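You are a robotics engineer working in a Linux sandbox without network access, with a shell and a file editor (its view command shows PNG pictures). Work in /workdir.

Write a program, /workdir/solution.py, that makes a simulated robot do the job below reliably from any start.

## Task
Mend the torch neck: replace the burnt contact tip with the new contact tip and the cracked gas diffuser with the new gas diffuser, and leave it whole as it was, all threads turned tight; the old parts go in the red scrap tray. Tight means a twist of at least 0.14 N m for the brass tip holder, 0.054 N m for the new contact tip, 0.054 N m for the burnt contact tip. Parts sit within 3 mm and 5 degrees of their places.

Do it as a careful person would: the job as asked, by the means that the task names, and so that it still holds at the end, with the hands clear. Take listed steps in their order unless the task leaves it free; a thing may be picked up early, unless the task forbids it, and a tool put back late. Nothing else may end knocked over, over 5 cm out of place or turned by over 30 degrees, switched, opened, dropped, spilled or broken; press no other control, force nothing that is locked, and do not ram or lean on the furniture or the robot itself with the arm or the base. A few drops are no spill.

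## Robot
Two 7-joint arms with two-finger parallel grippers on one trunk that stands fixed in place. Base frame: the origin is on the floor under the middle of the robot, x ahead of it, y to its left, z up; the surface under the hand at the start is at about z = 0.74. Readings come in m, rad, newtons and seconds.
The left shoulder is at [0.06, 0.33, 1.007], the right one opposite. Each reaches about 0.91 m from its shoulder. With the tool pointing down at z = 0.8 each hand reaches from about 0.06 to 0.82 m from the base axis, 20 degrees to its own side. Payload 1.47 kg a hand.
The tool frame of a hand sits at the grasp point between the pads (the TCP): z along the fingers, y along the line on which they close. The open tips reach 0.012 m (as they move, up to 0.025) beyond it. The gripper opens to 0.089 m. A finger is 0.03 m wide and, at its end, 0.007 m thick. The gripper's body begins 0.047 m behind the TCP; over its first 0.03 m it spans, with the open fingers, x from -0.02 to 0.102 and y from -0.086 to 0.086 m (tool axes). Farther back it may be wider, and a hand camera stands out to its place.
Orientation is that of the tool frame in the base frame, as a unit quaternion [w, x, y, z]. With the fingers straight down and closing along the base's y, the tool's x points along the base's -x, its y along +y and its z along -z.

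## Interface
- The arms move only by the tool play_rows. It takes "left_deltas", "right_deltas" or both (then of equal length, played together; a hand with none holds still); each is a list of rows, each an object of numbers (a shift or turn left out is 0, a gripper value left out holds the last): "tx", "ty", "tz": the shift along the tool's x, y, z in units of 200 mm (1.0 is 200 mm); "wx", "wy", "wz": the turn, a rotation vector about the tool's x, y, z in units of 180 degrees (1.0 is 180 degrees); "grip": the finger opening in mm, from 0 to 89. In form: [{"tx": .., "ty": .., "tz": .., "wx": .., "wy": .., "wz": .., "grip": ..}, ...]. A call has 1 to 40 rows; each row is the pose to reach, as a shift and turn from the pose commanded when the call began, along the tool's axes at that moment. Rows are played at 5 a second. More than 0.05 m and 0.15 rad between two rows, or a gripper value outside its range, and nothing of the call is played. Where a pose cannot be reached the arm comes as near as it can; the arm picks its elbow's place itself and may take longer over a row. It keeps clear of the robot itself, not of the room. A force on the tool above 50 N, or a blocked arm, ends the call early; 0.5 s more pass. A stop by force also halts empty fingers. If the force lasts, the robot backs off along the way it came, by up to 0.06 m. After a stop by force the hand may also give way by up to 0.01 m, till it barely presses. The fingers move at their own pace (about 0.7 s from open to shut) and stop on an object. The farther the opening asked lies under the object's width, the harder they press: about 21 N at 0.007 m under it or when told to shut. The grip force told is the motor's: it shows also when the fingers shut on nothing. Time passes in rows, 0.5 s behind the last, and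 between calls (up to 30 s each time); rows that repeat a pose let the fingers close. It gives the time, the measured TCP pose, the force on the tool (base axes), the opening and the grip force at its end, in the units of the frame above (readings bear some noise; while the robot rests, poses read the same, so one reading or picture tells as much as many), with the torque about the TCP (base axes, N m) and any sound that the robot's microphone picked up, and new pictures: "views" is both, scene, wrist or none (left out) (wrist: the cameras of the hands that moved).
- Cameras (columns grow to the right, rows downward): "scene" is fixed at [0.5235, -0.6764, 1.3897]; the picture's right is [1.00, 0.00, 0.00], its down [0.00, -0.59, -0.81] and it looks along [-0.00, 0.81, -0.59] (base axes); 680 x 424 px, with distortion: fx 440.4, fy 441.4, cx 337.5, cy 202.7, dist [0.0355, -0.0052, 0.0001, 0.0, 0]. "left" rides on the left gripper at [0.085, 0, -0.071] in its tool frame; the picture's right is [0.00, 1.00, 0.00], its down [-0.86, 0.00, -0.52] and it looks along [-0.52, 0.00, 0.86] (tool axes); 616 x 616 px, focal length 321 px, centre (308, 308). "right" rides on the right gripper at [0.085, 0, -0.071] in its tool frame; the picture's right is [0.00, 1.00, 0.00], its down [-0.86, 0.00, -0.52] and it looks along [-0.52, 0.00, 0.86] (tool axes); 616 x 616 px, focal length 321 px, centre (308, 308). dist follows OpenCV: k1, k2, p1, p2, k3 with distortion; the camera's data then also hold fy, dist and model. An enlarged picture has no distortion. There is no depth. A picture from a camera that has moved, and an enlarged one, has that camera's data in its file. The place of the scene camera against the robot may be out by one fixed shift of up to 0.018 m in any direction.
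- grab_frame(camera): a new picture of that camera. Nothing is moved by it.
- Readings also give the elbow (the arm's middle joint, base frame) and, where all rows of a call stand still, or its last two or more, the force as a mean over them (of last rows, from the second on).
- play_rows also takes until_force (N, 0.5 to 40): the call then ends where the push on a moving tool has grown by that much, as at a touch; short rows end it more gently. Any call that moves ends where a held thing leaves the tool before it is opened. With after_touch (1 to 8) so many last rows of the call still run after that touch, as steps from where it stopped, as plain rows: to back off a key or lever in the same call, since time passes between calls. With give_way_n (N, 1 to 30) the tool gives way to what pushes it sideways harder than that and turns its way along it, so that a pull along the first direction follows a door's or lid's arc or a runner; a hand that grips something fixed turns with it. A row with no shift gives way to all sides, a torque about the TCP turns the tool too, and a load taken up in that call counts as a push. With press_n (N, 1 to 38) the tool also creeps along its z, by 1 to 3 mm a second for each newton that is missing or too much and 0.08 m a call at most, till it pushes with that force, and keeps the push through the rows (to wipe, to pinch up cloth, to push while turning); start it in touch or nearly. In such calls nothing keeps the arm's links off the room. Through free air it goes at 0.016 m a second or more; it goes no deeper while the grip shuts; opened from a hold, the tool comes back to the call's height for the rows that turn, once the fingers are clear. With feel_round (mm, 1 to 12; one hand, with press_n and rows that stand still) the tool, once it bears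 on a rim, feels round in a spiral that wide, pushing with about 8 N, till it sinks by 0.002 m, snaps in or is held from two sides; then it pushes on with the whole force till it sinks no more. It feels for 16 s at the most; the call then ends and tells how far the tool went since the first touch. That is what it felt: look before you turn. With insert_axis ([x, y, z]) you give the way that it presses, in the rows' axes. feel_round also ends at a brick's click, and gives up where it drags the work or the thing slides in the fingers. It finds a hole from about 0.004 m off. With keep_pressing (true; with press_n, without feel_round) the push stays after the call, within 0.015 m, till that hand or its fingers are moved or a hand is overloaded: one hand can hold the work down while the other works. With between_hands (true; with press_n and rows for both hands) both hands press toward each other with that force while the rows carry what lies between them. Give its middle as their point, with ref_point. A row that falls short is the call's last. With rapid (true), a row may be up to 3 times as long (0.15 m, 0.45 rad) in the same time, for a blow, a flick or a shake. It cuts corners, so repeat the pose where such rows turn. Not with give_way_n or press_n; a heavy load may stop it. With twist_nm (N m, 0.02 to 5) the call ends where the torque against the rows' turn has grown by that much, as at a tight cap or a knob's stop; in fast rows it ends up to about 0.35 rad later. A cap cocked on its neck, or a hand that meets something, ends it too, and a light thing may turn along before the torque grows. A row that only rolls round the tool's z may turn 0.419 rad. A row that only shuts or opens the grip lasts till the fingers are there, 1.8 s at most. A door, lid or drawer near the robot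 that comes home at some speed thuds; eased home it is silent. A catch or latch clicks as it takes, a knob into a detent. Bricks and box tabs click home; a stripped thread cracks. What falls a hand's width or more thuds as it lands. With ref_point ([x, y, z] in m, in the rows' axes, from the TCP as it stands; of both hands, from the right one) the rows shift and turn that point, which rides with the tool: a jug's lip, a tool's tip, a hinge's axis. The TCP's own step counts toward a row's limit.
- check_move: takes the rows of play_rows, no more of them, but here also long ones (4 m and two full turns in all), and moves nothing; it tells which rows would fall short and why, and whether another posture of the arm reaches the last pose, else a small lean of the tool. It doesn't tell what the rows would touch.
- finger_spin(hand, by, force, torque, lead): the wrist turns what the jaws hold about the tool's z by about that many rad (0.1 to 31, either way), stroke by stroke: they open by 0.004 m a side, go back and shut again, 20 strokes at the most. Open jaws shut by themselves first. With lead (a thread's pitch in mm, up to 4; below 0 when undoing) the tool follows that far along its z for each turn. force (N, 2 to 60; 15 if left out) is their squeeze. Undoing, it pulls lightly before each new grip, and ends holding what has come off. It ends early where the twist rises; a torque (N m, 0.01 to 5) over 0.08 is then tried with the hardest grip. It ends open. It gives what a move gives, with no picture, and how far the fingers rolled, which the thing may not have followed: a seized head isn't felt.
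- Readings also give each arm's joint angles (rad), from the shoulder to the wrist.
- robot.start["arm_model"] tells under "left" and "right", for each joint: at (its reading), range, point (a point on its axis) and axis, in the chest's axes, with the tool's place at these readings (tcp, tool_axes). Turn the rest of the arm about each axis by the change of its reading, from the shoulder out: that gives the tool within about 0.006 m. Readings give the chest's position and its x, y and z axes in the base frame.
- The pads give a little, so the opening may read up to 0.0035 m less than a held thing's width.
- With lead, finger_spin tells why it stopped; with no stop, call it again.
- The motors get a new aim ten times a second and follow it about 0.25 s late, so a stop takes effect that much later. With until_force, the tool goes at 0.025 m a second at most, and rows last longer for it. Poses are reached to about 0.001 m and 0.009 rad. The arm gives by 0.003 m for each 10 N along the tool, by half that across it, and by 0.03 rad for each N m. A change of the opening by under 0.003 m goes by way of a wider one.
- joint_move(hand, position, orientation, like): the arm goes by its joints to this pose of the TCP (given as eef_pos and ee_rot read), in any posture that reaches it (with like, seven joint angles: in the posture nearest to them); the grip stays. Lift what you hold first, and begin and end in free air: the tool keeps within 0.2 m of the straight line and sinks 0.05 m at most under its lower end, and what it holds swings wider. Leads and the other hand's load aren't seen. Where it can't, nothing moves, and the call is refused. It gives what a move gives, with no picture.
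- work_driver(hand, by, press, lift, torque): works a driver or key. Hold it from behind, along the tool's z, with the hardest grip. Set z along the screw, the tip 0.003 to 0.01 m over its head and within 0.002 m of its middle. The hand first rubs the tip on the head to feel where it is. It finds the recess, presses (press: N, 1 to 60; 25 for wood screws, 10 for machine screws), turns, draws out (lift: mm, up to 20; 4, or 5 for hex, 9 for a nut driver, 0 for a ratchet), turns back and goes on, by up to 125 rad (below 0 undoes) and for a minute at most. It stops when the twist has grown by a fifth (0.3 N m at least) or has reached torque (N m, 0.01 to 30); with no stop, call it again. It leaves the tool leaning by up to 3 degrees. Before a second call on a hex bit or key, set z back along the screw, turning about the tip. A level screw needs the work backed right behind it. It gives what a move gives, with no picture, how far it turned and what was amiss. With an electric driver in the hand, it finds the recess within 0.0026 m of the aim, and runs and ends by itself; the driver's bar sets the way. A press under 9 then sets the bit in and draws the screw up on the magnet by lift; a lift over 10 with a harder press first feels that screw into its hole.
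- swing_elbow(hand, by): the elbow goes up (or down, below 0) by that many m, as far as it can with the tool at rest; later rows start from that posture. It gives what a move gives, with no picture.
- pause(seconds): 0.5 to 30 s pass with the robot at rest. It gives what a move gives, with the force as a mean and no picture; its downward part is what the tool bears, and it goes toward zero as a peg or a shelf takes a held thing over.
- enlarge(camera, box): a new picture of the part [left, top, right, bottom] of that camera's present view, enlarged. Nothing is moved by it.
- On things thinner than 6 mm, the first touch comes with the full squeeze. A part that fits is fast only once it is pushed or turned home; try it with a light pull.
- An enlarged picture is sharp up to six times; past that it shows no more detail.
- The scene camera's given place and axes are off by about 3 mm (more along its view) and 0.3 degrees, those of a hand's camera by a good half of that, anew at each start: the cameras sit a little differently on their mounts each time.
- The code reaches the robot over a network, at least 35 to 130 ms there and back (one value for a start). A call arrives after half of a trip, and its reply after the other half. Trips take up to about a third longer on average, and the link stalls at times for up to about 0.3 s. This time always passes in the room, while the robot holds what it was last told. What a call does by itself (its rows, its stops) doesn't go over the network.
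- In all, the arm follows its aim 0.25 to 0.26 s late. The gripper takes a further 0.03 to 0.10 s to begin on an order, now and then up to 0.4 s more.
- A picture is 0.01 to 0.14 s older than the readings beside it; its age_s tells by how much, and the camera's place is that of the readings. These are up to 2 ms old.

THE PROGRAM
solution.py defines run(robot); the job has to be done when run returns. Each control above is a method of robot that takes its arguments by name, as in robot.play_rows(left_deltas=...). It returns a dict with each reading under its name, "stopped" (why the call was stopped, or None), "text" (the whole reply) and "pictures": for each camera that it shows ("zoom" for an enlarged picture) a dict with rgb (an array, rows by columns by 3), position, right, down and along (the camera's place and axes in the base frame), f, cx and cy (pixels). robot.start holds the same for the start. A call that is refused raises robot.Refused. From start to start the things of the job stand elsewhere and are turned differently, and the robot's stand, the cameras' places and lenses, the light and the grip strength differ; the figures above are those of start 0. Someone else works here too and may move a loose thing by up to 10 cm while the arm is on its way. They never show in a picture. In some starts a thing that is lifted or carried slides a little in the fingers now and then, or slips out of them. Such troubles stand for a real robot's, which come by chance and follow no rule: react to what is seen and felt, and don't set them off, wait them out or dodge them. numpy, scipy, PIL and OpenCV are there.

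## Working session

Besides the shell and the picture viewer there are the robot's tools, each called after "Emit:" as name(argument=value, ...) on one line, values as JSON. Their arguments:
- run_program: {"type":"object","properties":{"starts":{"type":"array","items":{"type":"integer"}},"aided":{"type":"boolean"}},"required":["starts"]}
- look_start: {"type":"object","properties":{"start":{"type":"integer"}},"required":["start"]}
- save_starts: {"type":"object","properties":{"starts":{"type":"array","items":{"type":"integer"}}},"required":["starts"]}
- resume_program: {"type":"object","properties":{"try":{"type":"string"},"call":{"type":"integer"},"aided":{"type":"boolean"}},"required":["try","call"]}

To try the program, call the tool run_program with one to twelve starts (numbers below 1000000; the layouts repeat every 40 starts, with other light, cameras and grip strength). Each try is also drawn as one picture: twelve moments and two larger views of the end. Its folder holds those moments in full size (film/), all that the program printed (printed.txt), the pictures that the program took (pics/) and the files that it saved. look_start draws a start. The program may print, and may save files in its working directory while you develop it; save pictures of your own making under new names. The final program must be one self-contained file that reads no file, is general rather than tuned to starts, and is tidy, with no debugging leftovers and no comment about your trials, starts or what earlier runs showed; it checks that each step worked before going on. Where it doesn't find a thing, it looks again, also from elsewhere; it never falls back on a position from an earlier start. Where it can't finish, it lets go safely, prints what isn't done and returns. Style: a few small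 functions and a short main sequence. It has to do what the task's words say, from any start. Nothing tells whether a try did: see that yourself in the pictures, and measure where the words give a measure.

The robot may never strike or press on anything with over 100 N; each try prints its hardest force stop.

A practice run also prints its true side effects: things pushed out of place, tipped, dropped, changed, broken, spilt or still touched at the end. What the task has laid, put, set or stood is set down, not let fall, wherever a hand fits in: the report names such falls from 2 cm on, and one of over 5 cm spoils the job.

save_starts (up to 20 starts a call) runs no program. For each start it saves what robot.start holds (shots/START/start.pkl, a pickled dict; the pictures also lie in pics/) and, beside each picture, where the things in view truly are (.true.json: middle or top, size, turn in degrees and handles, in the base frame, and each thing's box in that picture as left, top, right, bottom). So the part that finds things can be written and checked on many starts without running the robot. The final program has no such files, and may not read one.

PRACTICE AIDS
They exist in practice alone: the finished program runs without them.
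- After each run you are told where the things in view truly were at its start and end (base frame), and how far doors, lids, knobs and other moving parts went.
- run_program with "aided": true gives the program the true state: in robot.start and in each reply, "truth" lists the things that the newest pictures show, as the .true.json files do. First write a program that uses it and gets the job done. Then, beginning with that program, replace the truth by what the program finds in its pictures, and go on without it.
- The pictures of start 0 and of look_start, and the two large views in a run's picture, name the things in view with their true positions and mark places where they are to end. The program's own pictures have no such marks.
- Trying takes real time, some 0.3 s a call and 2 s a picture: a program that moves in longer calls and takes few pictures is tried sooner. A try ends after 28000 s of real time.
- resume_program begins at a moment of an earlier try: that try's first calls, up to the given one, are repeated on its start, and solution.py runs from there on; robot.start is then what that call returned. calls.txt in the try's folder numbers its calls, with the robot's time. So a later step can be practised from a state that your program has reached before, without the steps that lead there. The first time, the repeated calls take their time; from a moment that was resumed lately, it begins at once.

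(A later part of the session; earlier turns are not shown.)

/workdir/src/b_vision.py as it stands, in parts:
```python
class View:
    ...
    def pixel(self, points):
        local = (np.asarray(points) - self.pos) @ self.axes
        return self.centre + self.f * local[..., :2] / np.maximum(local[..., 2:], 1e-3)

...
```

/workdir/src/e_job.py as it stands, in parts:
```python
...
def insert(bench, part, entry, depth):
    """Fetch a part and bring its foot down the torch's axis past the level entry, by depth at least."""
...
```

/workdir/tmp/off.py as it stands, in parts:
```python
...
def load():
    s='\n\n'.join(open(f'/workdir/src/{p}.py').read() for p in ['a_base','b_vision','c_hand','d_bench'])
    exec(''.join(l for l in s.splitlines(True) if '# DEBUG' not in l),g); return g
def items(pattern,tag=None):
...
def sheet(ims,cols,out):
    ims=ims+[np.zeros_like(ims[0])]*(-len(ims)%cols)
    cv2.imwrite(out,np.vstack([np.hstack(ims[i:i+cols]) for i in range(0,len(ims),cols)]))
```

```bash
cd /workdir; sed -n 296,340p runs/025_start13/log.txt | cut -c1-300; echo; sed -n 364,436p runs/025_start39/log.txt | grep -v "play_r\|pause" | cut -c1-300
```

```text
[ 430.7]       .245 l pause 0  p[ 0.5447 -0.0999  0.9359] a[3.7 0.8] w11.8/22.0 F[ 0.2  1.  -0.1] Tz0.04 j[ 0.4  0.7  0.5  1.2 -0.4  1.3 -2.2] 
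[ 430.7]    felt round: in by [ 0.25   -1.344  -5.2371] force [ 0.2  1.  -0.1]
[ 431.9]       .246 l play_r 3  p[ 0.5468 -0.0989  0.9771] a[3.9 1.2] w0.2/17.7 F[0.  0.3 0.3] Tz-0.03 j[ 0.4  0.7  0.5  1.1 -0.3  1.4 -2.2] !! ['stopped in row 3 (left hand): the held thing left the tool; the commanded pose is now the measured one']
[ 433.0]       .247 l pause 0  p[ 0.5461 -0.0996  0.9773] a[3.8 1.2] w0.2/17.8 F[ 0.7  0.  -0.8] Tz0.0 j[ 0.4  0.7  0.5  1.1 -0.3  1.4 -2.2] 
[ 433.0] RETRY fit_tip: the new contact tip slipped out of the fingers
[ 434.2]       .248 l play_r 1 {'grip': 50.0} p[ 0.545  -0.1012  0.965 ] a[3.4 0. ] w50.0/0.0 F[-0.4 -0.5  0.7] Tz0.01 j[ 0.4  0.7  0.5  1.1 -0.3  1.4 -2.2] 
[ 435.3]       .249 l pause 0  p[ 0.545  -0.1011  0.9651] a[3.4 0. ] w50.0/0.0 F[ 0.7 -0.9  0.6] Tz0.0 j[ 0.4  0.7  0.5  1.1 -0.3  1.4 -2.2] 
[ 435.3]    see#250 on torch new contact tip l s=0.75 [ 0.5454 -0.1015  0.9089] ax [-0.  0.  1.] TRUE [0.545, -0.1, 0.909] tilt 0
[ 435.3]    colour new contact tip 0.80 0.49 0.31
[ 435.3]    height new contact tip 4.8 True
[ 436.8]       .251 l play_r 1 {'grip': np.float64(26.1)} p[ 0.545  -0.1011  0.9652] a[ 3.4 -0.4] w25.8/0.0 F[ 0.1  0.  -0.6] Tz0.0 j[ 0.4  0.7  0.5  1.1 -0.3  1.4 -2.2] 
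[ 438.9]       .252 l play_r 8 {'until_force': 6} p[ 0.546  -0.101   0.9283] a[ 3.4 -0.4] w25.8/0.0 F[0.7 0.3 0.2] Tz0.03 j[ 0.4  0.7  0.5  1.2 -0.4  1.3 -2.2] 
[ 440.0]       .253 l pause 0  p[ 0.5456 -0.1008  0.928 ] a[ 3.4 -0.4] w25.8/0.0 F[ 0.1 -0.2  0.3] Tz-0.02 j[ 0.4  0.7  0.5  1.2 -0.4  1.3 -2.2] 
[ 440.8]       .254 l play_r 1  p[ 0.5456 -0.1008  0.928 ] a[ 3.4 -0.4] w25.8/0.0 F[-0.5  0.  -0.3] Tz0.01 j[ 0.4  0.7  0.5  1.2 -0.4  1.3 -2.2] 
[ 441.9]       .255 l pause 0  p[ 0.5456 -0.1008  0.928 ] a[ 3.4 -0.4] w25.8/0.0 F[ 0.  -0.1 -0.2] Tz-0.01 j[ 0.4  0.7  0.5  1.2 -0.4  1.3 -2.2] 
[ 442.6]       .256 l play_r 1  p[ 0.545  -0.1016  0.9284] a[ 3.4 -0.4] w25.8/0.0 F[0.  0.5 1. ] Tz-0.01 j[ 0.4  0.7  0.5  1.2 -0.4  1.3 -2.2] 
[ 443.7]       .257 l pause 0  p[ 0.5451 -0.1016  0.9284] a[ 3.4 -0.4] w25.8/0.0 F[ 0.4  0.2 -0.4] Tz0.04 j[ 0.4  0.7  0.5  1.2 -0.4  1.3 -2.2] 
[ 508.6]       .258 l finger 0 {'by': -31, 'lead': np.float64(-1.25), 'force': 20} p[ 0.5454 -0.1004  0.931 ] a[302.9   0.7] w18.7/0.1 F[0.5 0.  0.1] Tz-0.02 j[ 0.9  0.7 -0.3  1.2  0.2  1.3  2.8] !! ['fingers rolled: -17.802', 'strokes: 6']
[ 571.7]       .259 l finger 0 {'by': -31, 'lead': np.float64(-1.25), 'force': 60} p[ 0.5454 -0.1007  0.9324] a[302.8   1. ] w18.7/0.0 F[-0.9  0.5  0.2] Tz-0.02 j[ 0.9  0.7 -0.3  1.2  0.2  1.3  2.8] !! ['fingers rolled: -12.566', 'strokes: 5']
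[ 633.9]       .260 l finger 0 {'by': -31, 'lead': np.float64(-1.25), 'force': 60} p[ 0.5452 -0.1011  0.9339] a[303.    0.7] w18.7/0.1 F[ 0.5 -0.5  0.6] Tz-0.01 j[ 0.9  0.7 -0.3  1.2  0.2  1.3  2.8] !! ['fingers rolled: -12.566', 'strokes: 5']
[ 633.9] RETRY fit_tip: the new contact tip does not come off
[ 635.1]       .261 l play_r 3  p[ 0.5449 -0.1013  0.9652] a[303.1   0.7] w18.7/0.0 F[-0.1  1.2  0.5] Tz0.01 j[ 0.9  0.7 -0.3  1.1  0.1  1.3  2.8] 
[ 640.0]       .262 l play_r 22 {'grip': 50.0} p[ 0.5453 -0.101   0.9644] a[142.2   0.3] w49.8/0.0 F[ 0.3 -0.2  0. ] Tz-0.04 j[ 0.6  0.7  0.2  1.1 -0.1  1.4  0.1] 
[ 644.4]       .263 l play_r 19 {'grip': 50.0} p[ 0.5455 -0.1008  0.9653] a[ 3.3 -0.1] w49.8/0.0 F[ 1.  -0.1 -1.2] Tz0.0 j[ 0.4  0.7  0.6  1.1 -0.4  1.4 -2.2] 
[ 645.5]       .264 l pause 0  p[ 0.5453 -0.1011  0.9651] a[ 3.4 -0.1] w49.8/0.0 F[ 0.5  0.9 -0.1] Tz0.0 j[ 0.4  0.7  0.6  1.1 -0.4  1.4 -2.2] 
[ 645.5]    see#265 on torch new contact tip l s=0.75 [ 0.5454 -0.1012  0.9084] ax [-0.  0.  1.] TRUE [0.545, -0.1, 0.909] tilt 0
[ 645.5]    colour new contact tip 0.77 0.47 0.29
[ 645.5]    height new contact tip 4.3 True
[ 647.0]       .266 l play_r 1 {'grip': np.float64(26.1)} p[ 0.5453 -0.1011  0.9652] a[ 3.4 -0.1] w25.9/0.1 F[ 0.   0.6 -0.2] Tz-0.03 j[ 0.4  0.7  0.6  1.1 -0.4  1.4 -2.2] 
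[ 649.2]       .267 l play_r 8 {'until_force': 6} p[ 0.5452 -0.1014  0.9279] a[ 3.4 -0.1] w25.9/0.1 F[0.7 0.  0. ] Tz-0.03 j[ 0.4  0.8  0.6  1.2 -0.4  1.3 -2.2] 
[ 650.2]       .268 l pause 0  p[ 0.5451 -0.1015  0.9282] a[ 3.4 -0.1] w25.9/0.0 F[ 0.3 -0.1  0.6] Tz0.03 j[ 0.4  0.8  0.6  1.2 -0.4  1.3 -2.2] 
[ 679.2]       .269 l finger 0 {'by': -31, 'lead': np.float64(-1.25), 'force': 20} p[ 0.545  -0.1     0.9287] a[165.8   0.3] w19.1/0.1 F[-0.6 -0.8 -1.2] Tz0.03 j[ 0.6  0.7  0.1  1.2 -0.1  1.3  0.5] !! ['fingers rolled: -5.48', 'strokes: 4', 'stopped: it turns too hard, or the strokes slip, at about 
[ 730.5]       .270 l finger 0 {'by': -31, 'lead': np.float64(-1.25), 'force': 60} p[ 0.5453 -0.0999  0.9351] a[305.    0.4] w11.9/22.1 F[-0.1 -0.4 -0.3] Tz-0.03 j[ 0.9  0.7 -0.3  1.2  0.2  1.3  2.8] !! ['fingers rolled: -11.868', 'strokes: 5', 'stopped: it has come off its thread and is still held'
[ 731.3]       .271 l play_r 1 {'grip': 0} p[ 0.5452 -0.0998  0.935 ] a[305.    0.4] w11.9/21.5 F[0.2 0.1 0.1] Tz0.01 j[ 0.9  0.7 -0.3  1.2  0.2  1.3  2.8] 
[ 733.2]       .272 l play_r 7  p[ 0.5452 -0.0993  0.9538] a[305.    0.4] w11.9/21.8 F[ 0.4 -0.6 -0.5] Tz0.01 j[ 0.9  0.7 -0.3  1.2  0.2  1.3  2.8] 
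[ 735.2]       .273 l play_r 7  p[ 0.5456 -0.0991  0.9719] a[305.    0.4] w11.9/22.1 F[ 0.   0.9 -0.3] Tz-0.01 j[ 0.9  0.7 -0.3  1.1  0.2  1.4  2.8] 
[ 736.2]       .274 l play_r 2  p[ 0.5454 -0.0992  0.9987] a[305.    0.3] w11.9/22.0 F[ 0.  -0.2 -0.8] Tz-0.05 j[ 0.9  0.7 -0.3  1.   0.2  1.5  2.8] 
[ 737.2]       .275 l pause 0  p[ 0.5453 -0.0993  0.999 ] a[305.    0.4] w11.9/22.7 F[-0.4 -0.4 -0.8] Tz-0.01 j[ 0.9  0.7 -0.3  1.   0.2  1.5  2.8] 
[ 737.2]    see#276 inspect new contact tip l s=0.77 same=True tool [-0.9 -0.4 20.3] ax [ 0.015 -0.002 -1.   ] exp [-0.2  0.  19.7] TRUE [ 0.6  0.1 21. ] tilt 1
[ 742.4]       .277 l play_r 22 {'grip': 17.9} p[ 0.546  -0.1006  1.0004] a[143.3  -0. ] w18.3/0.0 F[-0.5  0.7 -0.6] Tz0.03 j[ 0.6  0.7  0.2  1.  -0.1  1.5  0.1] !! ['heard: thud, thud']
[ 742.4] DROPPED new contact tip near [ 0.546  -0.1006  1.0004]
[ 743.8]       .278 l play_r 3 {'grip': 0} p[ 0.5457 -0.1008  1.0003] a[143.3  -0. ] w0.0/18.0 F[0.5 0.3 0.6] Tz0.02 j[ 0.6  0.7  0.2  1.  -0.1  1.5  0.1] 
[ 744.9]       .279 l pause 0  p[ 0.5457 -0.1008  1.0002] a[143.3  -0. ] w0.0/18.1 F[-0.3 -0.5  0.1] Tz-0.01 j[ 0.6  0.7  0.2  1.  -0.1  1.5  0.1] 
[ 744.9] RETRY fit_tip: the new contact tip slipped out of the fingers
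[ 749.2]       .280 l play_r 19 {'grip': 50.0} p[ 0.5444 -0.101   0.9648] a[ 3.3 -0.3] w49.5/0.1 F[ 0.3 -0.5 -0.3] Tz0.01 j[ 0.4  0.7  0.6  1.1 -0.4  1.4 -2.2] 

[ 518.2] RETRY fit_tip: the new contact tip slipped out of the fingers
[ 520.5]    see#307 on torch new contact tip l s=0.75 [ 0.5453 -0.0507  0.9082] ax [-0. -0.  1.] TRUE [0.545, -0.05, 0.909] tilt 0
[ 520.5]    colour new contact tip 0.79 0.48 0.29
[ 520.5]    height new contact tip 4.2 True
[ 608.8]       .321 l finger 0 {'by': -31, 'lead': np.float64(-1.25), 'force': 20} p[ 0.5452 -0.0495  0.9315] a[316.5   0.1] w18.9/0.0 F[-0.3  0.4  0. ] Tz-0.03 j[ 0.9  0.6 -0.3  1.4  0.2  1.2  2.9] !! ['fingers rolled: -17.994', 'strokes: 7']
[ 672.3]       .322 l finger 0 {'by': -31, 'lead': np.float64(-1.25), 'force': 60} p[ 0.5446 -0.0491  0.9339] a[306.    0.3] w18.9/0.0 F[0.3 0.5 0.4] Tz-0.01 j[ 0.8  0.5 -0.2  1.4  0.1  1.2  2.8] !! ['fingers rolled: -12.392', 'strokes: 5']
[ 734.6]       .323 l finger 0 {'by': -31, 'lead': np.float64(-1.25), 'force': 60} p[ 0.5447 -0.0491  0.935 ] a[305.7   0.6] w18.5/0.1 F[ 0.1  0.1 -1. ] Tz0.0 j[ 0.8  0.5 -0.2  1.4  0.1  1.2  2.8] !! ['fingers rolled: -12.566', 'strokes: 5']
[ 734.6] RETRY fit_tip: the new contact tip does not come off
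[ 745.9]    see#328 on torch new contact tip l s=0.74 [ 0.5453 -0.0506  0.9082] ax [-0. -0.  1.] TRUE [0.545, -0.05, 0.909] tilt 0
[ 745.9]    colour new contact tip 0.72 0.44 0.26
[ 745.9]    height new contact tip 4.1 True
[ 823.2]       .332 l finger 0 {'by': -31, 'lead': np.float64(-1.25), 'force': 20} p[ 0.5454 -0.0504  0.9314] a[306.6   0.1] w18.9/0.0 F[0.1 0.7 0.5] Tz-0.01 j[ 0.8  0.5 -0.2  1.4  0.1  1.2  2.8] !! ['fingers rolled: -17.82', 'strokes: 7']
[ 885.6]       .333 l finger 0 {'by': -31, 'lead': np.float64(-1.25), 'force': 60} p[ 0.545  -0.0494  0.9331] a[306.2   0.3] w18.9/0.0 F[-0.7  1.  -0.7] Tz-0.01 j[ 0.8  0.5 -0.2  1.4  0.1  1.2  2.8] !! ['fingers rolled: -12.566', 'strokes: 5']
[ 948.6]       .334 l finger 0 {'by': -31, 'lead': np.float64(-1.25), 'force': 60} p[ 0.545  -0.0498  0.9345] a[306.1   0.2] w18.4/0.0 F[-0.8  1.  -0.1] Tz-0.01 j[ 0.8  0.5 -0.2  1.4  0.1  1.2  2.8] !! ['fingers rolled: -12.566', 'strokes: 5']
[ 948.6] RETRY fit_tip: the new contact tip does not come off
[ 960.0]    see#339 on torch new contact tip l s=0.75 [ 0.5452 -0.0506  0.9082] ax [-0. -0.  1.] TRUE [0.545, -0.05, 0.909] tilt 0
[ 960.0]    colour new contact tip 0.77 0.46 0.29
[ 960.0]    height new contact tip 4.2 True
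[1037.2]       .343 l finger 0 {'by': -31, 'lead': np.float64(-1.25), 'force': 20} p[ 0.5453 -0.0501  0.9303] a[306.8   0.4] w18.7/0.1 F[-0.6  1.2  0. ] Tz-0.04 j[ 0.8  0.5 -0.2  1.4  0.1  1.2  2.8] !! ['fingers rolled: -17.82', 'strokes: 7']
[1081.2]       .344 l finger 0 {'by': -31, 'lead': np.float64(-1.25), 'force': 60} p[ 0.5447 -0.0504  0.9368] a[307.1   0.9] w11.7/27.8 F[0.6 0.2 0.1] Tz-0.01 j[ 0.8  0.5 -0.2  1.4  0.1  1.2  2.8] !! ['fingers rolled: -7.33', 'strokes: 5', 'stopped: it has come off its thread and is still held']
[1087.9]    see#350 inspect new contact tip l s=0.78 same=True tool [-0.  -0.7 22.1] ax [ 0.011  0.    -1.   ] exp [-0.2 -0.  19.7] TRUE [ 0.6  0.2 22.7] tilt 0
[1093.2] DROPPED new contact tip near [ 0.5446 -0.0504  0.9994]
[1095.6] RETRY fit_tip: the new contact tip slipped out of the fingers
[1101.1]    see#356 on torch new contact tip l s=0.75 [ 0.5452 -0.0504  0.9084] ax [-0. -0.  1.] TRUE [0.545, -0.05, 0.909] tilt 0
[1101.1]    colour new contact tip 0.76 0.46 0.29
[1101.1]    height new contact tip 4.4 True
[1124.1]       .360 l finger 0 {'by': -31, 'lead': np.float64(-1.25), 'force': 20} p[ 0.5447 -0.0487  0.9343] a[307.   -0.4] w11.7/28.2 F[-0.5  0.1 -0.6] Tz0.0 j[ 0.9  0.5 -0.3  1.4  0.2  1.2  2.8] !! ['fingers rolled: -6.301', 'strokes: 3', 'stopped: it has come off its thread and is still held']
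```

```bash
cd /workdir; cat tmp/off.py; ls tmp; ls shots | head -50; cat shots/2/pics/*scene*.true.json | python -c "
import json,sys
d=json.load(sys.stdin)
for t in (d if isinstance(d,list) else d.get('things',d)): print(t)"
```

```text
import pickle,glob,json,os,sys,numpy as np,cv2
g={}
def load():
    s='\n\n'.join(open(f'/workdir/src/{p}.py').read() for p in ['a_base','b_vision','c_hand','d_bench'])
    exec(''.join(l for l in s.splitlines(True) if '# DEBUG' not in l),g); return g
def items(pattern,tag=None):
    for d in sorted(glob.glob('/workdir/runs/'+pattern)):
        if not os.path.exists(d+'/meta.pkl'): continue
        files=sorted(glob.glob(d+'/pics/*_zoom.json')); keys=[]
        for f in files:
            j=json.load(open(f)); keys.append([j['f']/100,j['cx']/100,j['cy']/100,*(np.array(j['position'])*100)])
        keys=np.array(keys); used=0
        for m in pickle.load(open(d+'/meta.pkl','rb')):
            c=m['cam']; dist=np.abs(keys-[c['f']/100,c['cx']/100,c['cy']/100,*(np.array(c['position'])*100)]).sum(1)
            ok=[i for i in np.nonzero(dist<0.05)[0] if i>=used]
            if not ok: continue
            used=ok[0]
            if tag and m['tag'] not in tag: continue
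            m['file']=files[used][:-5]+'.png'; m['run']=os.path.basename(d); yield m
def view(m):
    return g['View'](dict(m['cam'],rgb=cv2.imread(m['file'])[:,:,::-1].copy()),m['offset'])
def draw(v,shape,poses,label='',size=420,gain=1.6):
    im=np.clip(v.rgb[:,:,::-1]*gain,0,255).astype(np.uint8).copy()
    for pose,col in zip(poses,[(0,255,0),(0,0,255),(255,255,0)]):
        for p in v.pixel(shape.edges(pose,v.pos)[0]):
            if np.all(np.abs(p)<3000): cv2.circle(im,(int(p[0]*16),int(p[1]*16)),14,col,-1,cv2.LINE_AA,4)
    im=cv2.resize(im,(size,size),interpolation=cv2.INTER_AREA); cv2.putText(im,label,(2,14),0,0.45,(0,255,255),1); return im
def sheet(ims,cols,out):
    ims=ims+[np.zeros_like(ims[0])]*(-len(ims)%cols)
    cv2.imwrite(out,np.vstack([np.hstack(ims[i:i+cols]) for i in range(0,len(ims),cols)]))
a.png
ba.py
ba2.py
build.sh
c1.py
c2.py
cams.py
col.txt
e2.py
e3.py
e4.py
e5.py
e6.py
e7.py
e8.py
e9.py
ed.py
geo.py
hs0.png
hs20.png
ld.py
lib.py
log.txt
m1.png
mont.py
mounts.pkl
o1.py
o2.py
o3.py
o4.py
o5.py
o6.py
off.py
s.jpg
sheet.py
sheet0.png
sheet12.png
sheet24.png
sheet36.png
v1.py
v2.py
v3.py
x1.py
x2.py
x3.py
x4.py
x5.py
0
1
10
11
12
13
14
15
16
17
18
19
2
20
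21
22
23
24
25
26
27
28
29
3
30
31
32
33
34
35
36
37
38
39
4
5
6
7
8
9
{'name': 'new gas diffuser', 'centre': [0.587, 0.014, 0.749], 'size': [0.019, 0.019, 0.018], 'yaw': 79.0, 'tilt': 0, 'foot_top_z': [0.74, 0.758], 'box': [305, 290, 314, 302]}
{'name': 'new contact tip', 'centre': [0.554, -0.024, 0.756], 'size': [0.012, 0.012, 0.033], 'yaw': -84.0, 'tilt': 0, 'foot_top_z': [0.74, 0.773], 'box': [329, 282, 334, 293]}
{'name': 'copper nozzle', 'centre': [0.545, -0.1, 0.879], 'size': [0.026, 0.026, 0.081], 'yaw': -90.0, 'tilt': 0, 'foot_top_z': [0.838, 0.919], 'box': [347, 214, 360, 247]}
{'name': 'burnt contact tip', 'centre': [0.545, -0.1, 0.904], 'size': [0.012, 0.012, 0.033], 'yaw': -90.0, 'tilt': 0, 'foot_top_z': [0.887, 0.92]}
{'name': 'neck scrap tray', 'top': [0.511, -0.304, 0.744], 'size': [0.114, 0.084], 'yaw': -55.0}
```

```bash
cd /workdir; grep -v "play_r\|pause\|colour" runs/025_start2/log.txt | tail -30 | cut -c1-220; grep -v "play_r\|pause\|colour" runs/025_start14/log.txt | tail -22 | cut -c1-220; ls runs/025_start2 runs/025_start2/film
```

```text
[ 627.4]    tray [ 513. -305.] [ 90. 123.] 35
[ 627.4]    see#436 examine new gas diffuser l s=0.27 [0.7223 0.1005 0.75  ] ax [-0.02 -1.    0.  ] TRUE [0.698, 0.13, 0.75] tilt 90
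[ 627.4]    see#437 examine new gas diffuser l s=0.18 [0.654  0.5411 0.75  ] ax [-0.02 -1.    0.  ] TRUE [0.698, 0.13, 0.75] tilt 90
[ 627.4]    see#438 examine new gas diffuser l s=0.13 [0.7155 0.5259 0.75  ] ax [1. 0. 0.] TRUE [0.698, 0.13, 0.75] tilt 90
[ 631.9]    see#442 examine new gas diffuser l s=0.35 [0.7207 0.0968 0.75  ] ax [0.18 0.98 0.  ] TRUE [0.698, 0.13, 0.75] tilt 90
[ 631.9]    see#443 examine new gas diffuser l s=0.26 [0.7195 0.0224 0.75  ] ax [-0.61 -0.79  0.  ] TRUE [0.698, 0.13, 0.75] tilt 90
[ 631.9]    see#444 examine new gas diffuser l s=0.16 [0.6547 0.5472 0.75  ] ax [-0.01 -1.    0.  ] TRUE [0.698, 0.13, 0.75] tilt 90
[ 631.9]    see#445 examine new gas diffuser l s=0.13 [0.5663 0.5309 0.75  ] ax [-1. -0.  0.] TRUE [0.698, 0.13, 0.75] tilt 90
[ 637.5]    tray [ 512. -302.] [ 87. 121.] 35
[ 637.5]    see#449 examine new gas diffuser l s=0.42 [ 0.5932 -0.1081  0.756 ] ax [ 0.98 -0.21  0.  ] TRUE [0.698, 0.13, 0.75] tilt 90
[ 637.5]    see#450 examine new gas diffuser l s=0.26 [ 0.6624 -0.2259  0.75  ] ax [0.19 0.98 0.  ] TRUE [0.698, 0.13, 0.75] tilt 90
[ 637.5]    see#451 examine new gas diffuser l s=0.21 [0.5711 0.5478 0.75  ] ax [ 0.01 -1.    0.  ] TRUE [0.698, 0.13, 0.75] tilt 90
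[ 637.5]    see#452 examine new gas diffuser l s=0.14 [0.4881 0.5265 0.75  ] ax [-1.   -0.01  0.  ] TRUE [0.698, 0.13, 0.75] tilt 90
[ 644.1]    see#456 examine new gas diffuser l s=0.45 [0.7003 0.0198 0.7529] ax [-0.92  0.16 -0.36] TRUE [0.698, 0.13, 0.75] tilt 90
[ 644.1]    see#457 examine new gas diffuser l s=0.21 [0.7099 0.0296 0.75  ] ax [-0.48 -0.87  0.  ] TRUE [0.698, 0.13, 0.75] tilt 90
[ 644.1]    see#458 examine new gas diffuser l s=0.24 [0.714  0.1035 0.75  ] ax [ 0.99 -0.14  0.  ] TRUE [0.698, 0.13, 0.75] tilt 90
[ 644.1]    see#459 examine new gas diffuser l s=0.30 [0.7373 0.0178 0.75  ] ax [-0.18 -0.98  0.  ] TRUE [0.698, 0.13, 0.75] tilt 90
[ 653.7]    tray [ 509. -303.] [ 89. 119.] 35
[ 653.7]    see#464 examine new gas diffuser r s=0.29 [0.706  0.0796 0.75  ] ax [-0.99 -0.1   0.  ] TRUE [0.698, 0.13, 0.75] tilt 90
[ 653.7]    see#465 examine new gas diffuser r s=0.37 [ 0.3208 -0.0183  0.75  ] ax [0.13 0.99 0.  ] TRUE [0.698, 0.13, 0.75] tilt 90
[ 658.7]    tray [ 510. -304.] [ 90. 118.] 36
[ 658.7]    see#469 examine new gas diffuser r s=0.24 [0.7125 0.1118 0.75  ] ax [-0.18 -0.98  0.  ] TRUE [0.698, 0.13, 0.75] tilt 90
[ 662.2]    tray [ 509. -303.] [ 88. 119.] 35
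[ 662.2]    see#473 examine new gas diffuser r s=0.28 [ 0.6548 -0.1787  0.75  ] ax [-1. -0.  0.] TRUE [0.698, 0.13, 0.75] tilt 90
[ 667.1]    tray [ 510. -302.] [ 88. 117.] 36
[ 667.1]    see#477 examine new gas diffuser r s=0.28 [0.6961 0.0156 0.75  ] ax [ 1.   -0.04  0.  ] TRUE [0.698, 0.13, 0.75] tilt 90
[ 667.1]    see#478 examine new gas diffuser r s=0.26 [ 0.6787 -0.0497  0.75  ] ax [-0.97  0.22  0.  ] TRUE [0.698, 0.13, 0.75] tilt 90
[ 667.1]    see#479 examine new gas diffuser r s=0.28 [0.7184 0.0196 0.75  ] ax [-0.63  0.78  0.  ] TRUE [0.698, 0.13, 0.75] tilt 90
[ 667.1] RETRY fit_diffuser: the new gas diffuser is nowhere to be seen
[ 667.1] STUCK the new gas diffuser is nowhere to be seen
[ 771.6]    tray [ 564. -115.] [ 90. 118.] 12
[ 771.6]    see#445 examine nozzle r s=0.66 [ 0.595  -0.0287  0.7535] ax [-0.71  0.7   0.  ] TRUE [0.595, -0.029, 0.756] tilt 99
[ 771.6] RETRY fit_nozzle: the nozzle cannot be grasped where it is
[ 771.6]    tray [ 564. -115.] [ 90. 119.] 12
[ 771.6]    see#447 examine nozzle r s=0.52 [ 0.7942 -0.0861  0.7618] ax [0.03 1.   0.04] TRUE [0.595, -0.029, 0.756] tilt 99
[ 780.0]    tray [ 565. -115.] [ 91. 118.] 12
[ 782.9]    tray [ 569. -112.] [100. 122.] 12
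[ 782.9]    see#454 examine nozzle r s=0.28 [ 0.8385 -0.0441  0.7535] ax [-0.97 -0.25  0.  ] TRUE [0.595, -0.029, 0.756] tilt 99
[ 787.5]    tray [ 566. -114.] [ 94. 118.] 12
[ 791.9]    tray [ 564. -115.] [ 91. 119.] 12
[ 791.9]    see#462 examine nozzle r s=0.55 [ 0.7959 -0.0854  0.7585] ax [-0.02 -1.   -0.07] TRUE [0.595, -0.029, 0.756] tilt 99
[ 800.6]    tray [ 565. -114.] [ 91. 117.] 12
[ 804.2]    tray [ 562. -106.] [ 90. 107.] 11
[ 807.3]    tray [ 564. -114.] [ 89. 118.] 13
[ 812.5]    see#479 examine nozzle l s=0.31 [ 0.5945 -0.0287  0.7534] ax [-0.7   0.72  0.  ] TRUE [0.595, -0.029, 0.756] tilt 99
[ 812.5] RETRY fit_nozzle: the nozzle is nowhere to be seen
[ 812.5]    see#481 examine nozzle l s=0.31 [ 0.5944 -0.0287  0.7534] ax [-0.7   0.72  0.  ] TRUE [0.595, -0.029, 0.756] tilt 99
[ 812.5]    see#482 examine nozzle l s=0.17 [0.8866 0.1234 0.7535] ax [-1.  0.  0.] TRUE [0.595, -0.029, 0.756] tilt 99
[ 820.8]    tray [ 564. -114.] [ 91. 118.] 11
[ 820.8]    see#486 examine nozzle l s=0.71 [ 0.5937 -0.0274  0.7599] ax [-0.7   0.7  -0.13] TRUE [0.595, -0.029, 0.756] tilt 99
[ 820.8] RETRY fit_nozzle: the nozzle cannot be grasped where it is
[ 820.8] STUCK the nozzle cannot be grasped where it is
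runs/025_start2:
calls.txt
film
film.png
fits.jpg
log.txt
meta.pkl
pics
printed.txt
solution.py

runs/025_start2/film:
00_0s.png
01_24s.png
02_49s.png
03_73s.png
04_96s.png
05_122s.png
06_151s.png
07_269s.png
08_368s.png
09_454s.png
10_564s.png
11_672s.png
```

View /workdir/runs/025_start2/film/11_672s.png

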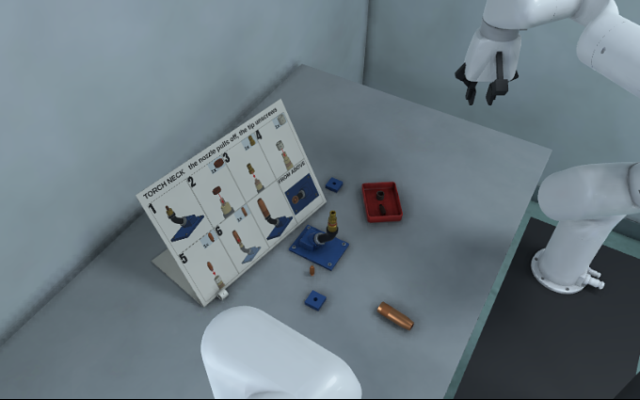

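```bash
cd /workdir; ls runs/025_start14/film; ls runs/025_start14/pics | tail -5; python - <<'P'
import json,glob
import numpy as np
T=[];R=[]
for s in range(40):
    d=json.load(open(glob.glob(f'shots/{s}/pics/*scene*.true.json')[0]))
    d=d if isinstance(d,list) else d.get('things',d)
    n={t['name']:t for t in d}
    print(s,n['copper nozzle']['centre'][:2],n['neck scrap tray']['top'][:2],n['neck scrap tray']['yaw'],n['new gas diffuser']['centre'][:2],n['new contact tip']['centre'][:2]) if s<14 else 0
P
```

```text
00_0s.png
01_24s.png
02_47s.png
03_74s.png
04_100s.png
05_125s.png
06_177s.png
07_318s.png
08_395s.png
09_491s.png
10_672s.png
11_825s.png
526_zoom.png
529_left.json
529_left.png
530_zoom.json
530_zoom.png
0 [0.595, 0.0] [0.532, -0.197] -63.0 [0.503, 0.086] [0.532, 0.311]
1 [0.545, 0.05] [0.564, -0.133] -121.0 [0.478, 0.24] [0.464, 0.095]
2 [0.545, -0.1] [0.511, -0.304] -55.0 [0.587, 0.014] [0.554, -0.024]
3 [0.545, -0.05] [0.551, -0.256] -86.0 [0.426, 0.224] [0.471, -0.247]
4 [0.595, -0.1] [0.595, -0.306] -88.0 [0.496, 0.042] [0.512, -0.158]
5 [0.595, 0.0] [0.617, -0.186] -95.0 [0.454, -0.087] [0.603, 0.241]
6 [0.545, -0.05] [0.449, -0.23] -125.0 [0.63, 0.051] [0.637, -0.161]
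7 [0.595, 0.1] [0.516, -0.032] -88.0 [0.61, 0.248] [0.68, 0.284]
8 [0.545, -0.05] [0.53, -0.25] -85.0 [0.43, 0.038] [0.417, -0.137]
9 [0.645, 0.05] [0.551, -0.094] -19.0 [0.552, 0.084] [0.649, -0.074]
10 [0.545, 0.05] [0.444, -0.081] -90.0 [0.421, 0.26] [0.531, -0.088]
11 [0.545, -0.1] [0.486, -0.286] -125.0 [0.56, 0.143] [0.461, -0.121]
12 [0.545, -0.1] [0.465, -0.217] -58.0 [0.377, 0.105] [0.461, -0.098]
13 [0.545, -0.1] [0.548, -0.308] -98.0 [0.455, 0.047] [0.578, 0.093]
```

```bash
cd /workdir; sed -n 270,298p runs/025_start13/log.txt | cut -c1-330; grep -v "play_r\|pause\|colour" runs/025_start3/log.txt | sed -n 20,60p | cut -c1-200
```

```text
[ 400.7]       .221 l play_r 4  p[0.5788 0.0912 0.806 ] a[60.  0.] w12.1/21.7 F[ 0.   0.1 -0.2] Tz-0.04 j[ 0.2  0.6  0.3  1.8 -0.2  0.8 -1.5] 
[ 402.9]       .222 l play_r 8  p[0.5796 0.0912 0.9998] a[60.  0.] w12.1/22.1 F[-0.7  0.7 -1.2] Tz-0.01 j[ 0.1  0.3  0.4  1.5 -0.1  1.3 -1.6] 
[ 403.9]       .223 l pause 0  p[0.5795 0.091  0.9995] a[60.  0.] w12.1/22.5 F[ 0.2 -0.2 -1. ] Tz-0.01 j[ 0.1  0.3  0.4  1.5 -0.1  1.3 -1.6] 
[ 403.9]    see#224 inspect new contact tip l s=0.83 same=True tool [-0.4 -0.2 20.2] ax [ 0.006  0.    -1.   ] exp [-0.1  0.  20.1] TRUE [-1.1  0.1 19.5] tilt 0
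[ 406.3]       .225 l play_r 8  p[ 0.5461 -0.1008  1.0007] a[3.4 0.2] w12.1/21.9 F[0.5 0.9 0.3] Tz-0.02 j[ 0.5  0.7  0.5  1.  -0.3  1.5 -2.2] 
[ 407.3]       .226 l pause 0  p[ 0.5459 -0.1008  1.0005] a[3.6 0.1] w12.1/22.1 F[ 0.9 -0.2  0.3] Tz0.03 j[ 0.4  0.7  0.5  1.  -0.3  1.5 -2.2] 
[ 407.3]    see#227 inspect new contact tip l s=0.78 same=True tool [-1.  -0.9 19.5] ax [ 0.01  0.   -1.  ] exp [-0.1  0.  20.1] TRUE [-1.  -0.3 19.5] tilt 1
[ 410.7]       .228 l play_r 13 {'until_force': 4, 'grip': 18.1} p[ 0.5451 -0.1012  0.9361] a[ 3.6 -0.1] w17.7/0.0 F[0.3 1.3 0.5] Tz0.0 j[ 0.4  0.7  0.5  1.2 -0.4  1.3 -2.2] 
[ 410.7] DROPPED new contact tip near [ 0.5451 -0.1012  0.9361]
[ 412.0]       .229 l play_r 3 {'grip': 0} p[ 0.545  -0.1001  0.9361] a[ 3.6 -0.1] w11.8/21.4 F[-1.6  2.6  1. ] Tz-0.01 j[ 0.4  0.7  0.5  1.2 -0.4  1.3 -2.2] 
[ 413.1]       .230 l pause 0  p[ 0.545  -0.1001  0.9361] a[ 3.6 -0.1] w11.8/22.0 F[-0.4  2.5  1.2] Tz0.0 j[ 0.4  0.7  0.5  1.2 -0.4  1.3 -2.2] 
[ 413.8]       .231 l play_r 1  p[ 0.545  -0.1001  0.9361] a[ 3.6 -0.1] w11.8/21.3 F[-1.1  3.9  0.9] Tz0.04 j[ 0.4  0.7  0.5  1.2 -0.4  1.3 -2.2] 
[ 414.9]       .232 l pause 0  p[ 0.545  -0.1001  0.9361] a[ 3.6 -0.1] w11.8/22.0 F[-1.6  3.9  0.2] Tz0.01 j[ 0.4  0.7  0.5  1.2 -0.4  1.3 -2.2] 
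[ 415.7]       .233 l play_r 1  p[ 0.545  -0.1001  0.9361] a[ 3.6 -0.1] w11.8/22.1 F[-0.9  4.4 -1. ] Tz0.0 j[ 0.4  0.7  0.5  1.2 -0.4  1.3 -2.2] 
[ 416.7]       .234 l pause 0  p[ 0.545  -0.1001  0.9361] a[ 3.6 -0.1] w11.8/21.8 F[-1.2  4.2 -0.2] Tz-0.01 j[ 0.4  0.7  0.5  1.2 -0.4  1.3 -2.2] 
[ 417.5]       .235 l play_r 1  p[ 0.5451 -0.1002  0.9361] a[ 3.6 -0.2] w11.8/21.5 F[-3.6  8.   1.8] Tz0.0 j[ 0.4  0.7  0.5  1.2 -0.4  1.3 -2.2] 
[ 418.6]       .236 l pause 0  p[ 0.5451 -0.1002  0.9361] a[ 3.6 -0.2] w11.8/21.2 F[-2.6  7.1  1.8] Tz0.0 j[ 0.4  0.7  0.5  1.2 -0.4  1.3 -2.2] 
[ 419.3]       .237 l play_r 1  p[ 0.5451 -0.1002  0.9361] a[ 3.6 -0.2] w11.8/21.4 F[-4.1  7.9  2. ] Tz-0.03 j[ 0.4  0.7  0.5  1.2 -0.4  1.3 -2.2] 
[ 420.4]       .238 l pause 0  p[ 0.5451 -0.1002  0.9361] a[ 3.6 -0.2] w11.8/21.9 F[-2.6  7.1  1.4] Tz0.02 j[ 0.4  0.7  0.5  1.2 -0.4  1.3 -2.2] 
[ 421.2]       .239 l play_r 1  p[ 0.5451 -0.1003  0.9361] a[ 3.7 -0.2] w11.8/21.6 F[-3.4  8.8  1.7] Tz-0.01 j[ 0.4  0.7  0.5  1.2 -0.4  1.3 -2.2] 
[ 422.2]       .240 l pause 0  p[ 0.5451 -0.1003  0.9361] a[ 3.7 -0.2] w11.8/21.9 F[-2.5  8.5  1.6] Tz0.02 j[ 0.4  0.7  0.5  1.2 -0.4  1.3 -2.2] 
[ 423.0]       .241 l play_r 1  p[ 0.5451 -0.1003  0.9361] a[ 3.8 -0.2] w11.8/21.6 F[-3.9  8.4  2. ] Tz-0.03 j[ 0.4  0.7  0.5  1.2 -0.4  1.3 -2.2] 
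[ 424.2]       .242 l play_r 9 {'until_force': 3} p[ 0.545  -0.1002  0.9361] a[ 3.8 -0.2] w11.8/21.1 F[ 0.1  0.5 -0.3] Tz-0.03 j[ 0.4  0.7  0.5  1.2 -0.4  1.3 -2.2] !! ["stopped in row 3 (left hand): the force on the tool changed by as much as was asked; the commanded pose now lies on the row's line, as far along as the tool got
[ 425.3]       .243 l pause 0  p[ 0.545  -0.1002  0.9361] a[ 3.8 -0.2] w11.8/21.4 F[-0.8  0.3  0.2] Tz0.0 j[ 0.4  0.7  0.5  1.2 -0.4  1.3 -2.2] 
[ 425.3]    insert new contact tip: in by [-0.05   -1.044  -5.4371] force [-0.8  0.3  0.2]
[ 429.7]       .244 l play_r 2 {'press_n': 8, 'feel_round': 3} p[ 0.5447 -0.0999  0.9359] a[3.7 0.8] w11.8/22.0 F[0.9 0.  0.3] Tz-0.03 j[ 0.4  0.7  0.5  1.2 -0.4  1.3 -2.2] !! ['the left tool went since the first touch: [-0.0004, 0.0003, -0.0002]', 'stopped in row 2 (left hand): it sank and bears again, or is held from two sides
[ 430.7]       .245 l pause 0  p[ 0.5447 -0.0999  0.9359] a[3.7 0.8] w11.8/22.0 F[ 0.2  1.  -0.1] Tz0.04 j[ 0.4  0.7  0.5  1.2 -0.4  1.3 -2.2] 
[ 430.7]    felt round: in by [ 0.25   -1.344  -5.2371] force [ 0.2  1.  -0.1]
[ 431.9]       .246 l play_r 3  p[ 0.5468 -0.0989  0.9771] a[3.9 1.2] w0.2/17.7 F[0.  0.3 0.3] Tz-0.03 j[ 0.4  0.7  0.5  1.1 -0.3  1.4 -2.2] !! ['stopped in row 3 (left hand): the held thing left the tool; the commanded pose is now the measured one']
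[  66.9]    tray [ 541. -255.] [122.  74.] 90
[  66.9]    see#47 examine nozzle l s=0.64 [ 0.4038 -0.0114  0.7804] ax [0. 0. 1.] TRUE [0.404, -0.011, 0.78] tilt 0
[  66.9] == scrapping the cracked diffuser
[  76.3]    see#53 on torch cracked gas diffuser r s=0.51 [ 0.5454 -0.0497  0.8829] ax [-0. -0.  1.] TRUE [0.545, -0.05, 0.883] tilt 0
[  76.3]    height cracked gas diffuser -0.2 True
[  91.4]    see#64 inspect cracked gas diffuser r s=0.82 same=True tool [-0.6  0.1 19.8] ax [-0.001 -0.    -1.   ] exp [-0.2 -0.  19.7] TRUE [-0.4  0.5 20. ] tilt 0
[  94.3] DROPPED cracked gas diffuser near [ 0.5414 -0.2773  1.0002]
[  96.8] RETRY scrap: the cracked gas diffuser slipped out of the fingers
[  96.8]    tray [ 552. -256.] [ 89. 118.] 4
[  96.8]    see#69 examine cracked gas diffuser r s=0.67 [ 0.564  -0.25    0.7539] ax [0.99 0.13 0.  ] TRUE [0.564, -0.25, 0.754] tilt 90
[  96.8]    tray [ 552. -256.] [ 89. 118.] 4
[  96.8] == tightening the holder
[ 122.7]       .81 r finger 0 {'by': 3, 'lead': np.float64(1.25), 'torque': 0.21, 'force': 30} p[ 0.545  -0.0499  0.8899] a[-70.5  -0.3] w26.4/0.0 F[ 0.5 -0.2 -0.2] Tz-0.01 j[ 1.4  0.7 -1.1  1.7  0.6 
[ 134.2]       .82 r finger 0 {'by': 3, 'lead': np.float64(1.25), 'torque': 0.21, 'force': 30} p[ 0.5449 -0.0497  0.8898] a[-74.4  -0.3] w27.6/0.2 F[-0.3 -0.5 -0.6] Tz0.01 j[ 1.4  0.6 -1.1  1.8  0.6  
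[ 134.2] == scrapping the burnt tip
[ 139.3]    see#86 on torch burnt contact tip r s=0.73 [ 0.5454 -0.0497  0.9035] ax [-0. -0.  1.] TRUE [0.545, -0.05, 0.904] tilt 0
[ 139.3]    height burnt contact tip -0.5 True
[ 219.2]       .94 r finger 0 {'by': -31, 'lead': np.float64(-1.25), 'force': 20} p[ 0.5448 -0.0499  0.9265] a[-5.   0.2] w18.7/0.0 F[ 0.1 -0.3  0.4] Tz0.0 j[ 0.4  0.3  0.2  1.7 -0.1  1.1 -2.5] !! ['f
[ 265.0]       .95 r finger 0 {'by': -31, 'lead': np.float64(-1.25), 'force': 60} p[ 0.544  -0.0495  0.9337] a[ 4.9 -0.1] w11.9/27.6 F[-0.5  0.4 -0.3] Tz0.01 j[ 0.2  0.4  0.4  1.7 -0.2  1.1 -2.6] !! [
[ 271.9]    see#101 inspect burnt contact tip r s=0.74 same=True tool [-0.5  0.2 19.2] ax [ 0.023 -0.    -1.   ] exp [ 0.1 -0.  20. ] TRUE [-0.7  0.5 19.9] tilt 0
[ 273.8] DROPPED burnt contact tip near [ 0.5385 -0.2352  1.0008]
[ 276.3] RETRY scrap: the burnt contact tip slipped out of the fingers
[ 276.3]    tray [ 551. -257.] [ 88. 119.] 4
[ 276.3]    see#106 examine burnt contact tip r s=0.24 [ 0.5108 -0.2892  0.746 ] ax [-0.17  0.98  0.  ] TRUE [0.543, -0.248, 0.75] tilt 90
[ 276.3]    see#107 examine burnt contact tip r s=0.27 [ 0.5527 -0.3173  0.7461] ax [-1.   -0.09  0.  ] TRUE [0.543, -0.248, 0.75] tilt 90
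[ 276.3]    see#108 examine burnt contact tip r s=0.27 [ 0.5384 -0.0891  0.7461] ax [1. 0. 0.] TRUE [0.543, -0.248, 0.75] tilt 90
[ 276.3]    see#109 examine burnt contact tip r s=0.30 [ 0.5863 -0.0434  0.7626] ax [0. 0. 1.] TRUE [0.543, -0.248, 0.75] tilt 90
[ 282.9]    tray [ 550. -256.] [ 89. 118.] 4
[ 282.9]    see#113 examine burnt contact tip r s=0.31 [ 0.5476 -0.1993  0.746 ] ax [-0.99 -0.12  0.  ] TRUE [0.543, -0.248, 0.75] tilt 90
[ 282.9]    see#114 examine burnt contact tip r s=0.33 [ 0.5055 -0.2643  0.746 ] ax [ 0.09 -1.    0.  ] TRUE [0.543, -0.248, 0.75] tilt 90
[ 282.9]    see#115 examine burnt contact tip r s=0.24 [ 0.5954 -0.2555  0.746 ] ax [-0.  1.  0.] TRUE [0.543, -0.248, 0.75] tilt 90
[ 282.9]    see#116 examine burnt contact tip r s=0.25 [ 0.6346 -0.2513  0.7461] ax [0.01 1.   0.  ] TRUE [0.543, -0.248, 0.75] tilt 90
[ 290.1]    tray [ 551. -256.] [ 88. 118.] 4
[ 290.1]    see#120 examine burnt contact tip r s=0.36 [ 0.5076 -0.2729  0.746 ] ax [ 0.05 -1.    0.  ] TRUE [0.543, -0.248, 0.75] tilt 90
[ 290.1]    see#121 examine burnt contact tip r s=0.30 [ 0.5436 -0.3175  0.7461] ax [-1.   -0.09  0.  ] TRUE [0.543, -0.248, 0.75] tilt 90
[ 290.1]    see#122 examine burnt contact tip r s=0.38 [ 0.5846 -0.048   0.7625] ax [0. 0. 1.] TRUE [0.543, -0.248, 0.75] tilt 90
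[ 290.1]    see#123 examine burnt contact tip r s=0.28 [ 0.6911 -0.2534  0.746 ] ax [0.03 1.   0.  ] TRUE [0.543, -0.248, 0.75] tilt 90
[ 297.0]    tray [ 548. -257.] [ 87. 117.] 4
[ 297.0]    see#127 examine burnt contact tip r s=0.47 [ 0.5107 -0.2635  0.7461] ax [-0.05  1.    0.  ] TRUE [0.543, -0.248, 0.75] tilt 90
[ 297.0]    see#128 examine burnt contact tip r s=0.35 [ 0.6276 -0.2476  0.746 ] ax [-0.04  1.    0.  ] TRUE [0.543, -0.248, 0.75] tilt 90
[ 297.0]    see#129 examine burnt contact tip r s=0.44 [ 0.5992 -0.0388  0.76  ] ax [-0.54 -0.58  0.61] TRUE [0.543, -0.248, 0.75] tilt 90
```

```bash
cd /workdir; ls runs/025_start3/pics | sed -n 30,70p | tr '\n' ' '; python - <<'P'
import sys; sys.path.insert(0,'tmp')
import off, cv2, numpy as np, glob, json
g=off.load()
fs=[f for f in sorted(glob.glob('runs/025_start3/pics/*_right.png')) if 104<=int(f.split('/')[-1][:3])<=127]
print(fs)
first=cv2.imread(sorted(glob.glob('runs/025_start3/pics/*_right.png'))[0])[:,:,::-1]
m=next(m for m in off.items('025_start3') if 'burnt' in m['part']); grey=m['grey']; print(grey)
ims=[]
for f in fs[:4]:
    j=json.load(open(f[:-4]+'.json')); rgb=cv2.imread(f)[:,:,::-1].copy()
    v=g['View'](dict({k:np.array(x) if isinstance(x,list) else x for k,x in j.items()},rgb=rgb))
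    u,w=v.pixel(np.array([0.543,-0.248,0.75])).astype(int)
    if not(40<u<570 and 40<w<570): continue
    ms=g['colour_masks'](rgb,grey)
    crop=lambda a:cv2.resize(a[w-40:w+40,u-40:u+40],(320,320),interpolation=cv2.INTER_NEAREST)
    ims+= [crop(np.clip(rgb[:,:,::-1]*1.6,0,255).astype(np.uint8)),crop(np.dstack([ms['black'],ms['black'],ms['red']|ms['black']]).astype(np.uint8)*255)]
    print((rgb[w-1:w+2,u-1:u+2].reshape(-1,3)/grey).round(2).mean(0))
off.sheet(ims,4,'tmp/a.png')
P
```

```text
051_zoom.png 056_left.json 056_left.png 057_zoom.json 057_zoom.png 065_zoom.json 065_zoom.png 078_zoom.json 078_zoom.png 083_right.json 083_right.png 084_zoom.json 084_zoom.png 085_right.json 085_right.png 106_zoom.json 106_zoom.png 124_zoom.json 124_zoom.png 128_right.json 128_right.png 129_zoom.json 129_zoom.png 130_zoom.json 130_zoom.png 131_zoom.json 131_zoom.png 132_zoom.json 132_zoom.png 136_right.json 136_right.png 137_zoom.json 137_zoom.png 138_zoom.json 138_zoom.png 139_zoom.json 139_zoom.png 140_zoom.json 140_zoom.png 143_right.json 143_right.png []
[120. 137. 148.]Traceback (most recent call last):
  File "<stdin>", line 18, in <module>
  File "/workdir/tmp/off.py", line 29, in sheet
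    ims=ims+[np.zeros_like(ims[0])]*(-len(ims)%cols)
                           ~~~^^^
IndexError: list index out of range
```

View /workdir/tmp/a.png

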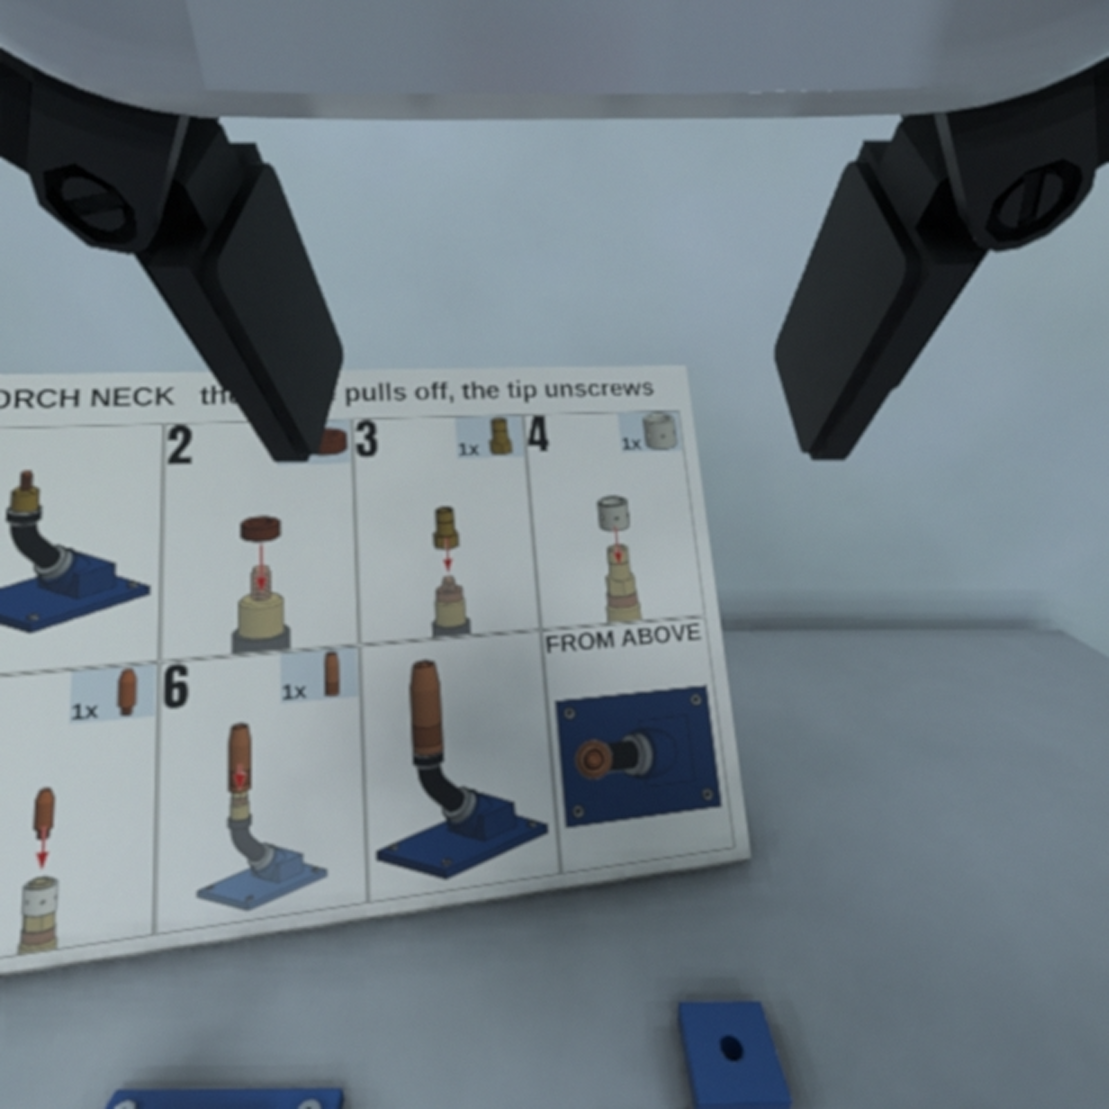

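```bash
cd /workdir; cat > tmp/o7.py <<'P'
import sys; sys.path.insert(0,'tmp')
import off, cv2, numpy as np, glob, json
g=off.load()
fs=[f for f in sorted(glob.glob('runs/025_start3/pics/*_right.png')) if 128<=int(f.split('/')[-1][:3])<=190]
m=next(m for m in off.items('025_start3') if 'burnt' in m['part']); grey=m['grey']; print(grey)
ims=[]
for f in fs[:6]:
    j=json.load(open(f[:-4]+'.json')); rgb=cv2.imread(f)[:,:,::-1].copy()
    v=g['View'](dict({k:np.array(x) if isinstance(x,list) else x for k,x in j.items()},rgb=rgb))
    u,w=v.pixel(np.array([0.543,-0.248,0.75])).astype(int)
    if not(40<u<570 and 40<w<570): continue
    ms=g['colour_masks'](rgb,grey)
    crop=lambda a:cv2.resize(a[w-40:w+40,u-40:u+40],(280,280),interpolation=cv2.INTER_NEAREST)
    ims+= [crop(np.clip(rgb[:,:,::-1]*1.6,0,255).astype(np.uint8)),crop(np.dstack([ms['black'],ms['black'],ms['red']|ms['black']]).astype(np.uint8)*255)]
    print(f,u,w,(rgb[w-1:w+2,u-1:u+2].reshape(-1,3)/grey).round(2).mean(0))
off.sheet(ims,4,'tmp/a.png')
P
python tmp/o7.py
```

```text
[120. 137. 148.]
runs/025_start3/pics/128_right.png 298 225 [0.25555556 0.16111111 0.13666667]
runs/025_start3/pics/136_right.png 179 223 [0.22444444 0.13888889 0.12222222]
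runs/025_start3/pics/143_right.png 308 218 [0.26111111 0.16444444 0.13777778]
runs/025_start3/pics/151_right.png 222 309 [0.30666667 0.20444444 0.17666667]
runs/025_start3/pics/157_right.png 294 283 [0.25888889 0.16       0.13333333]
```

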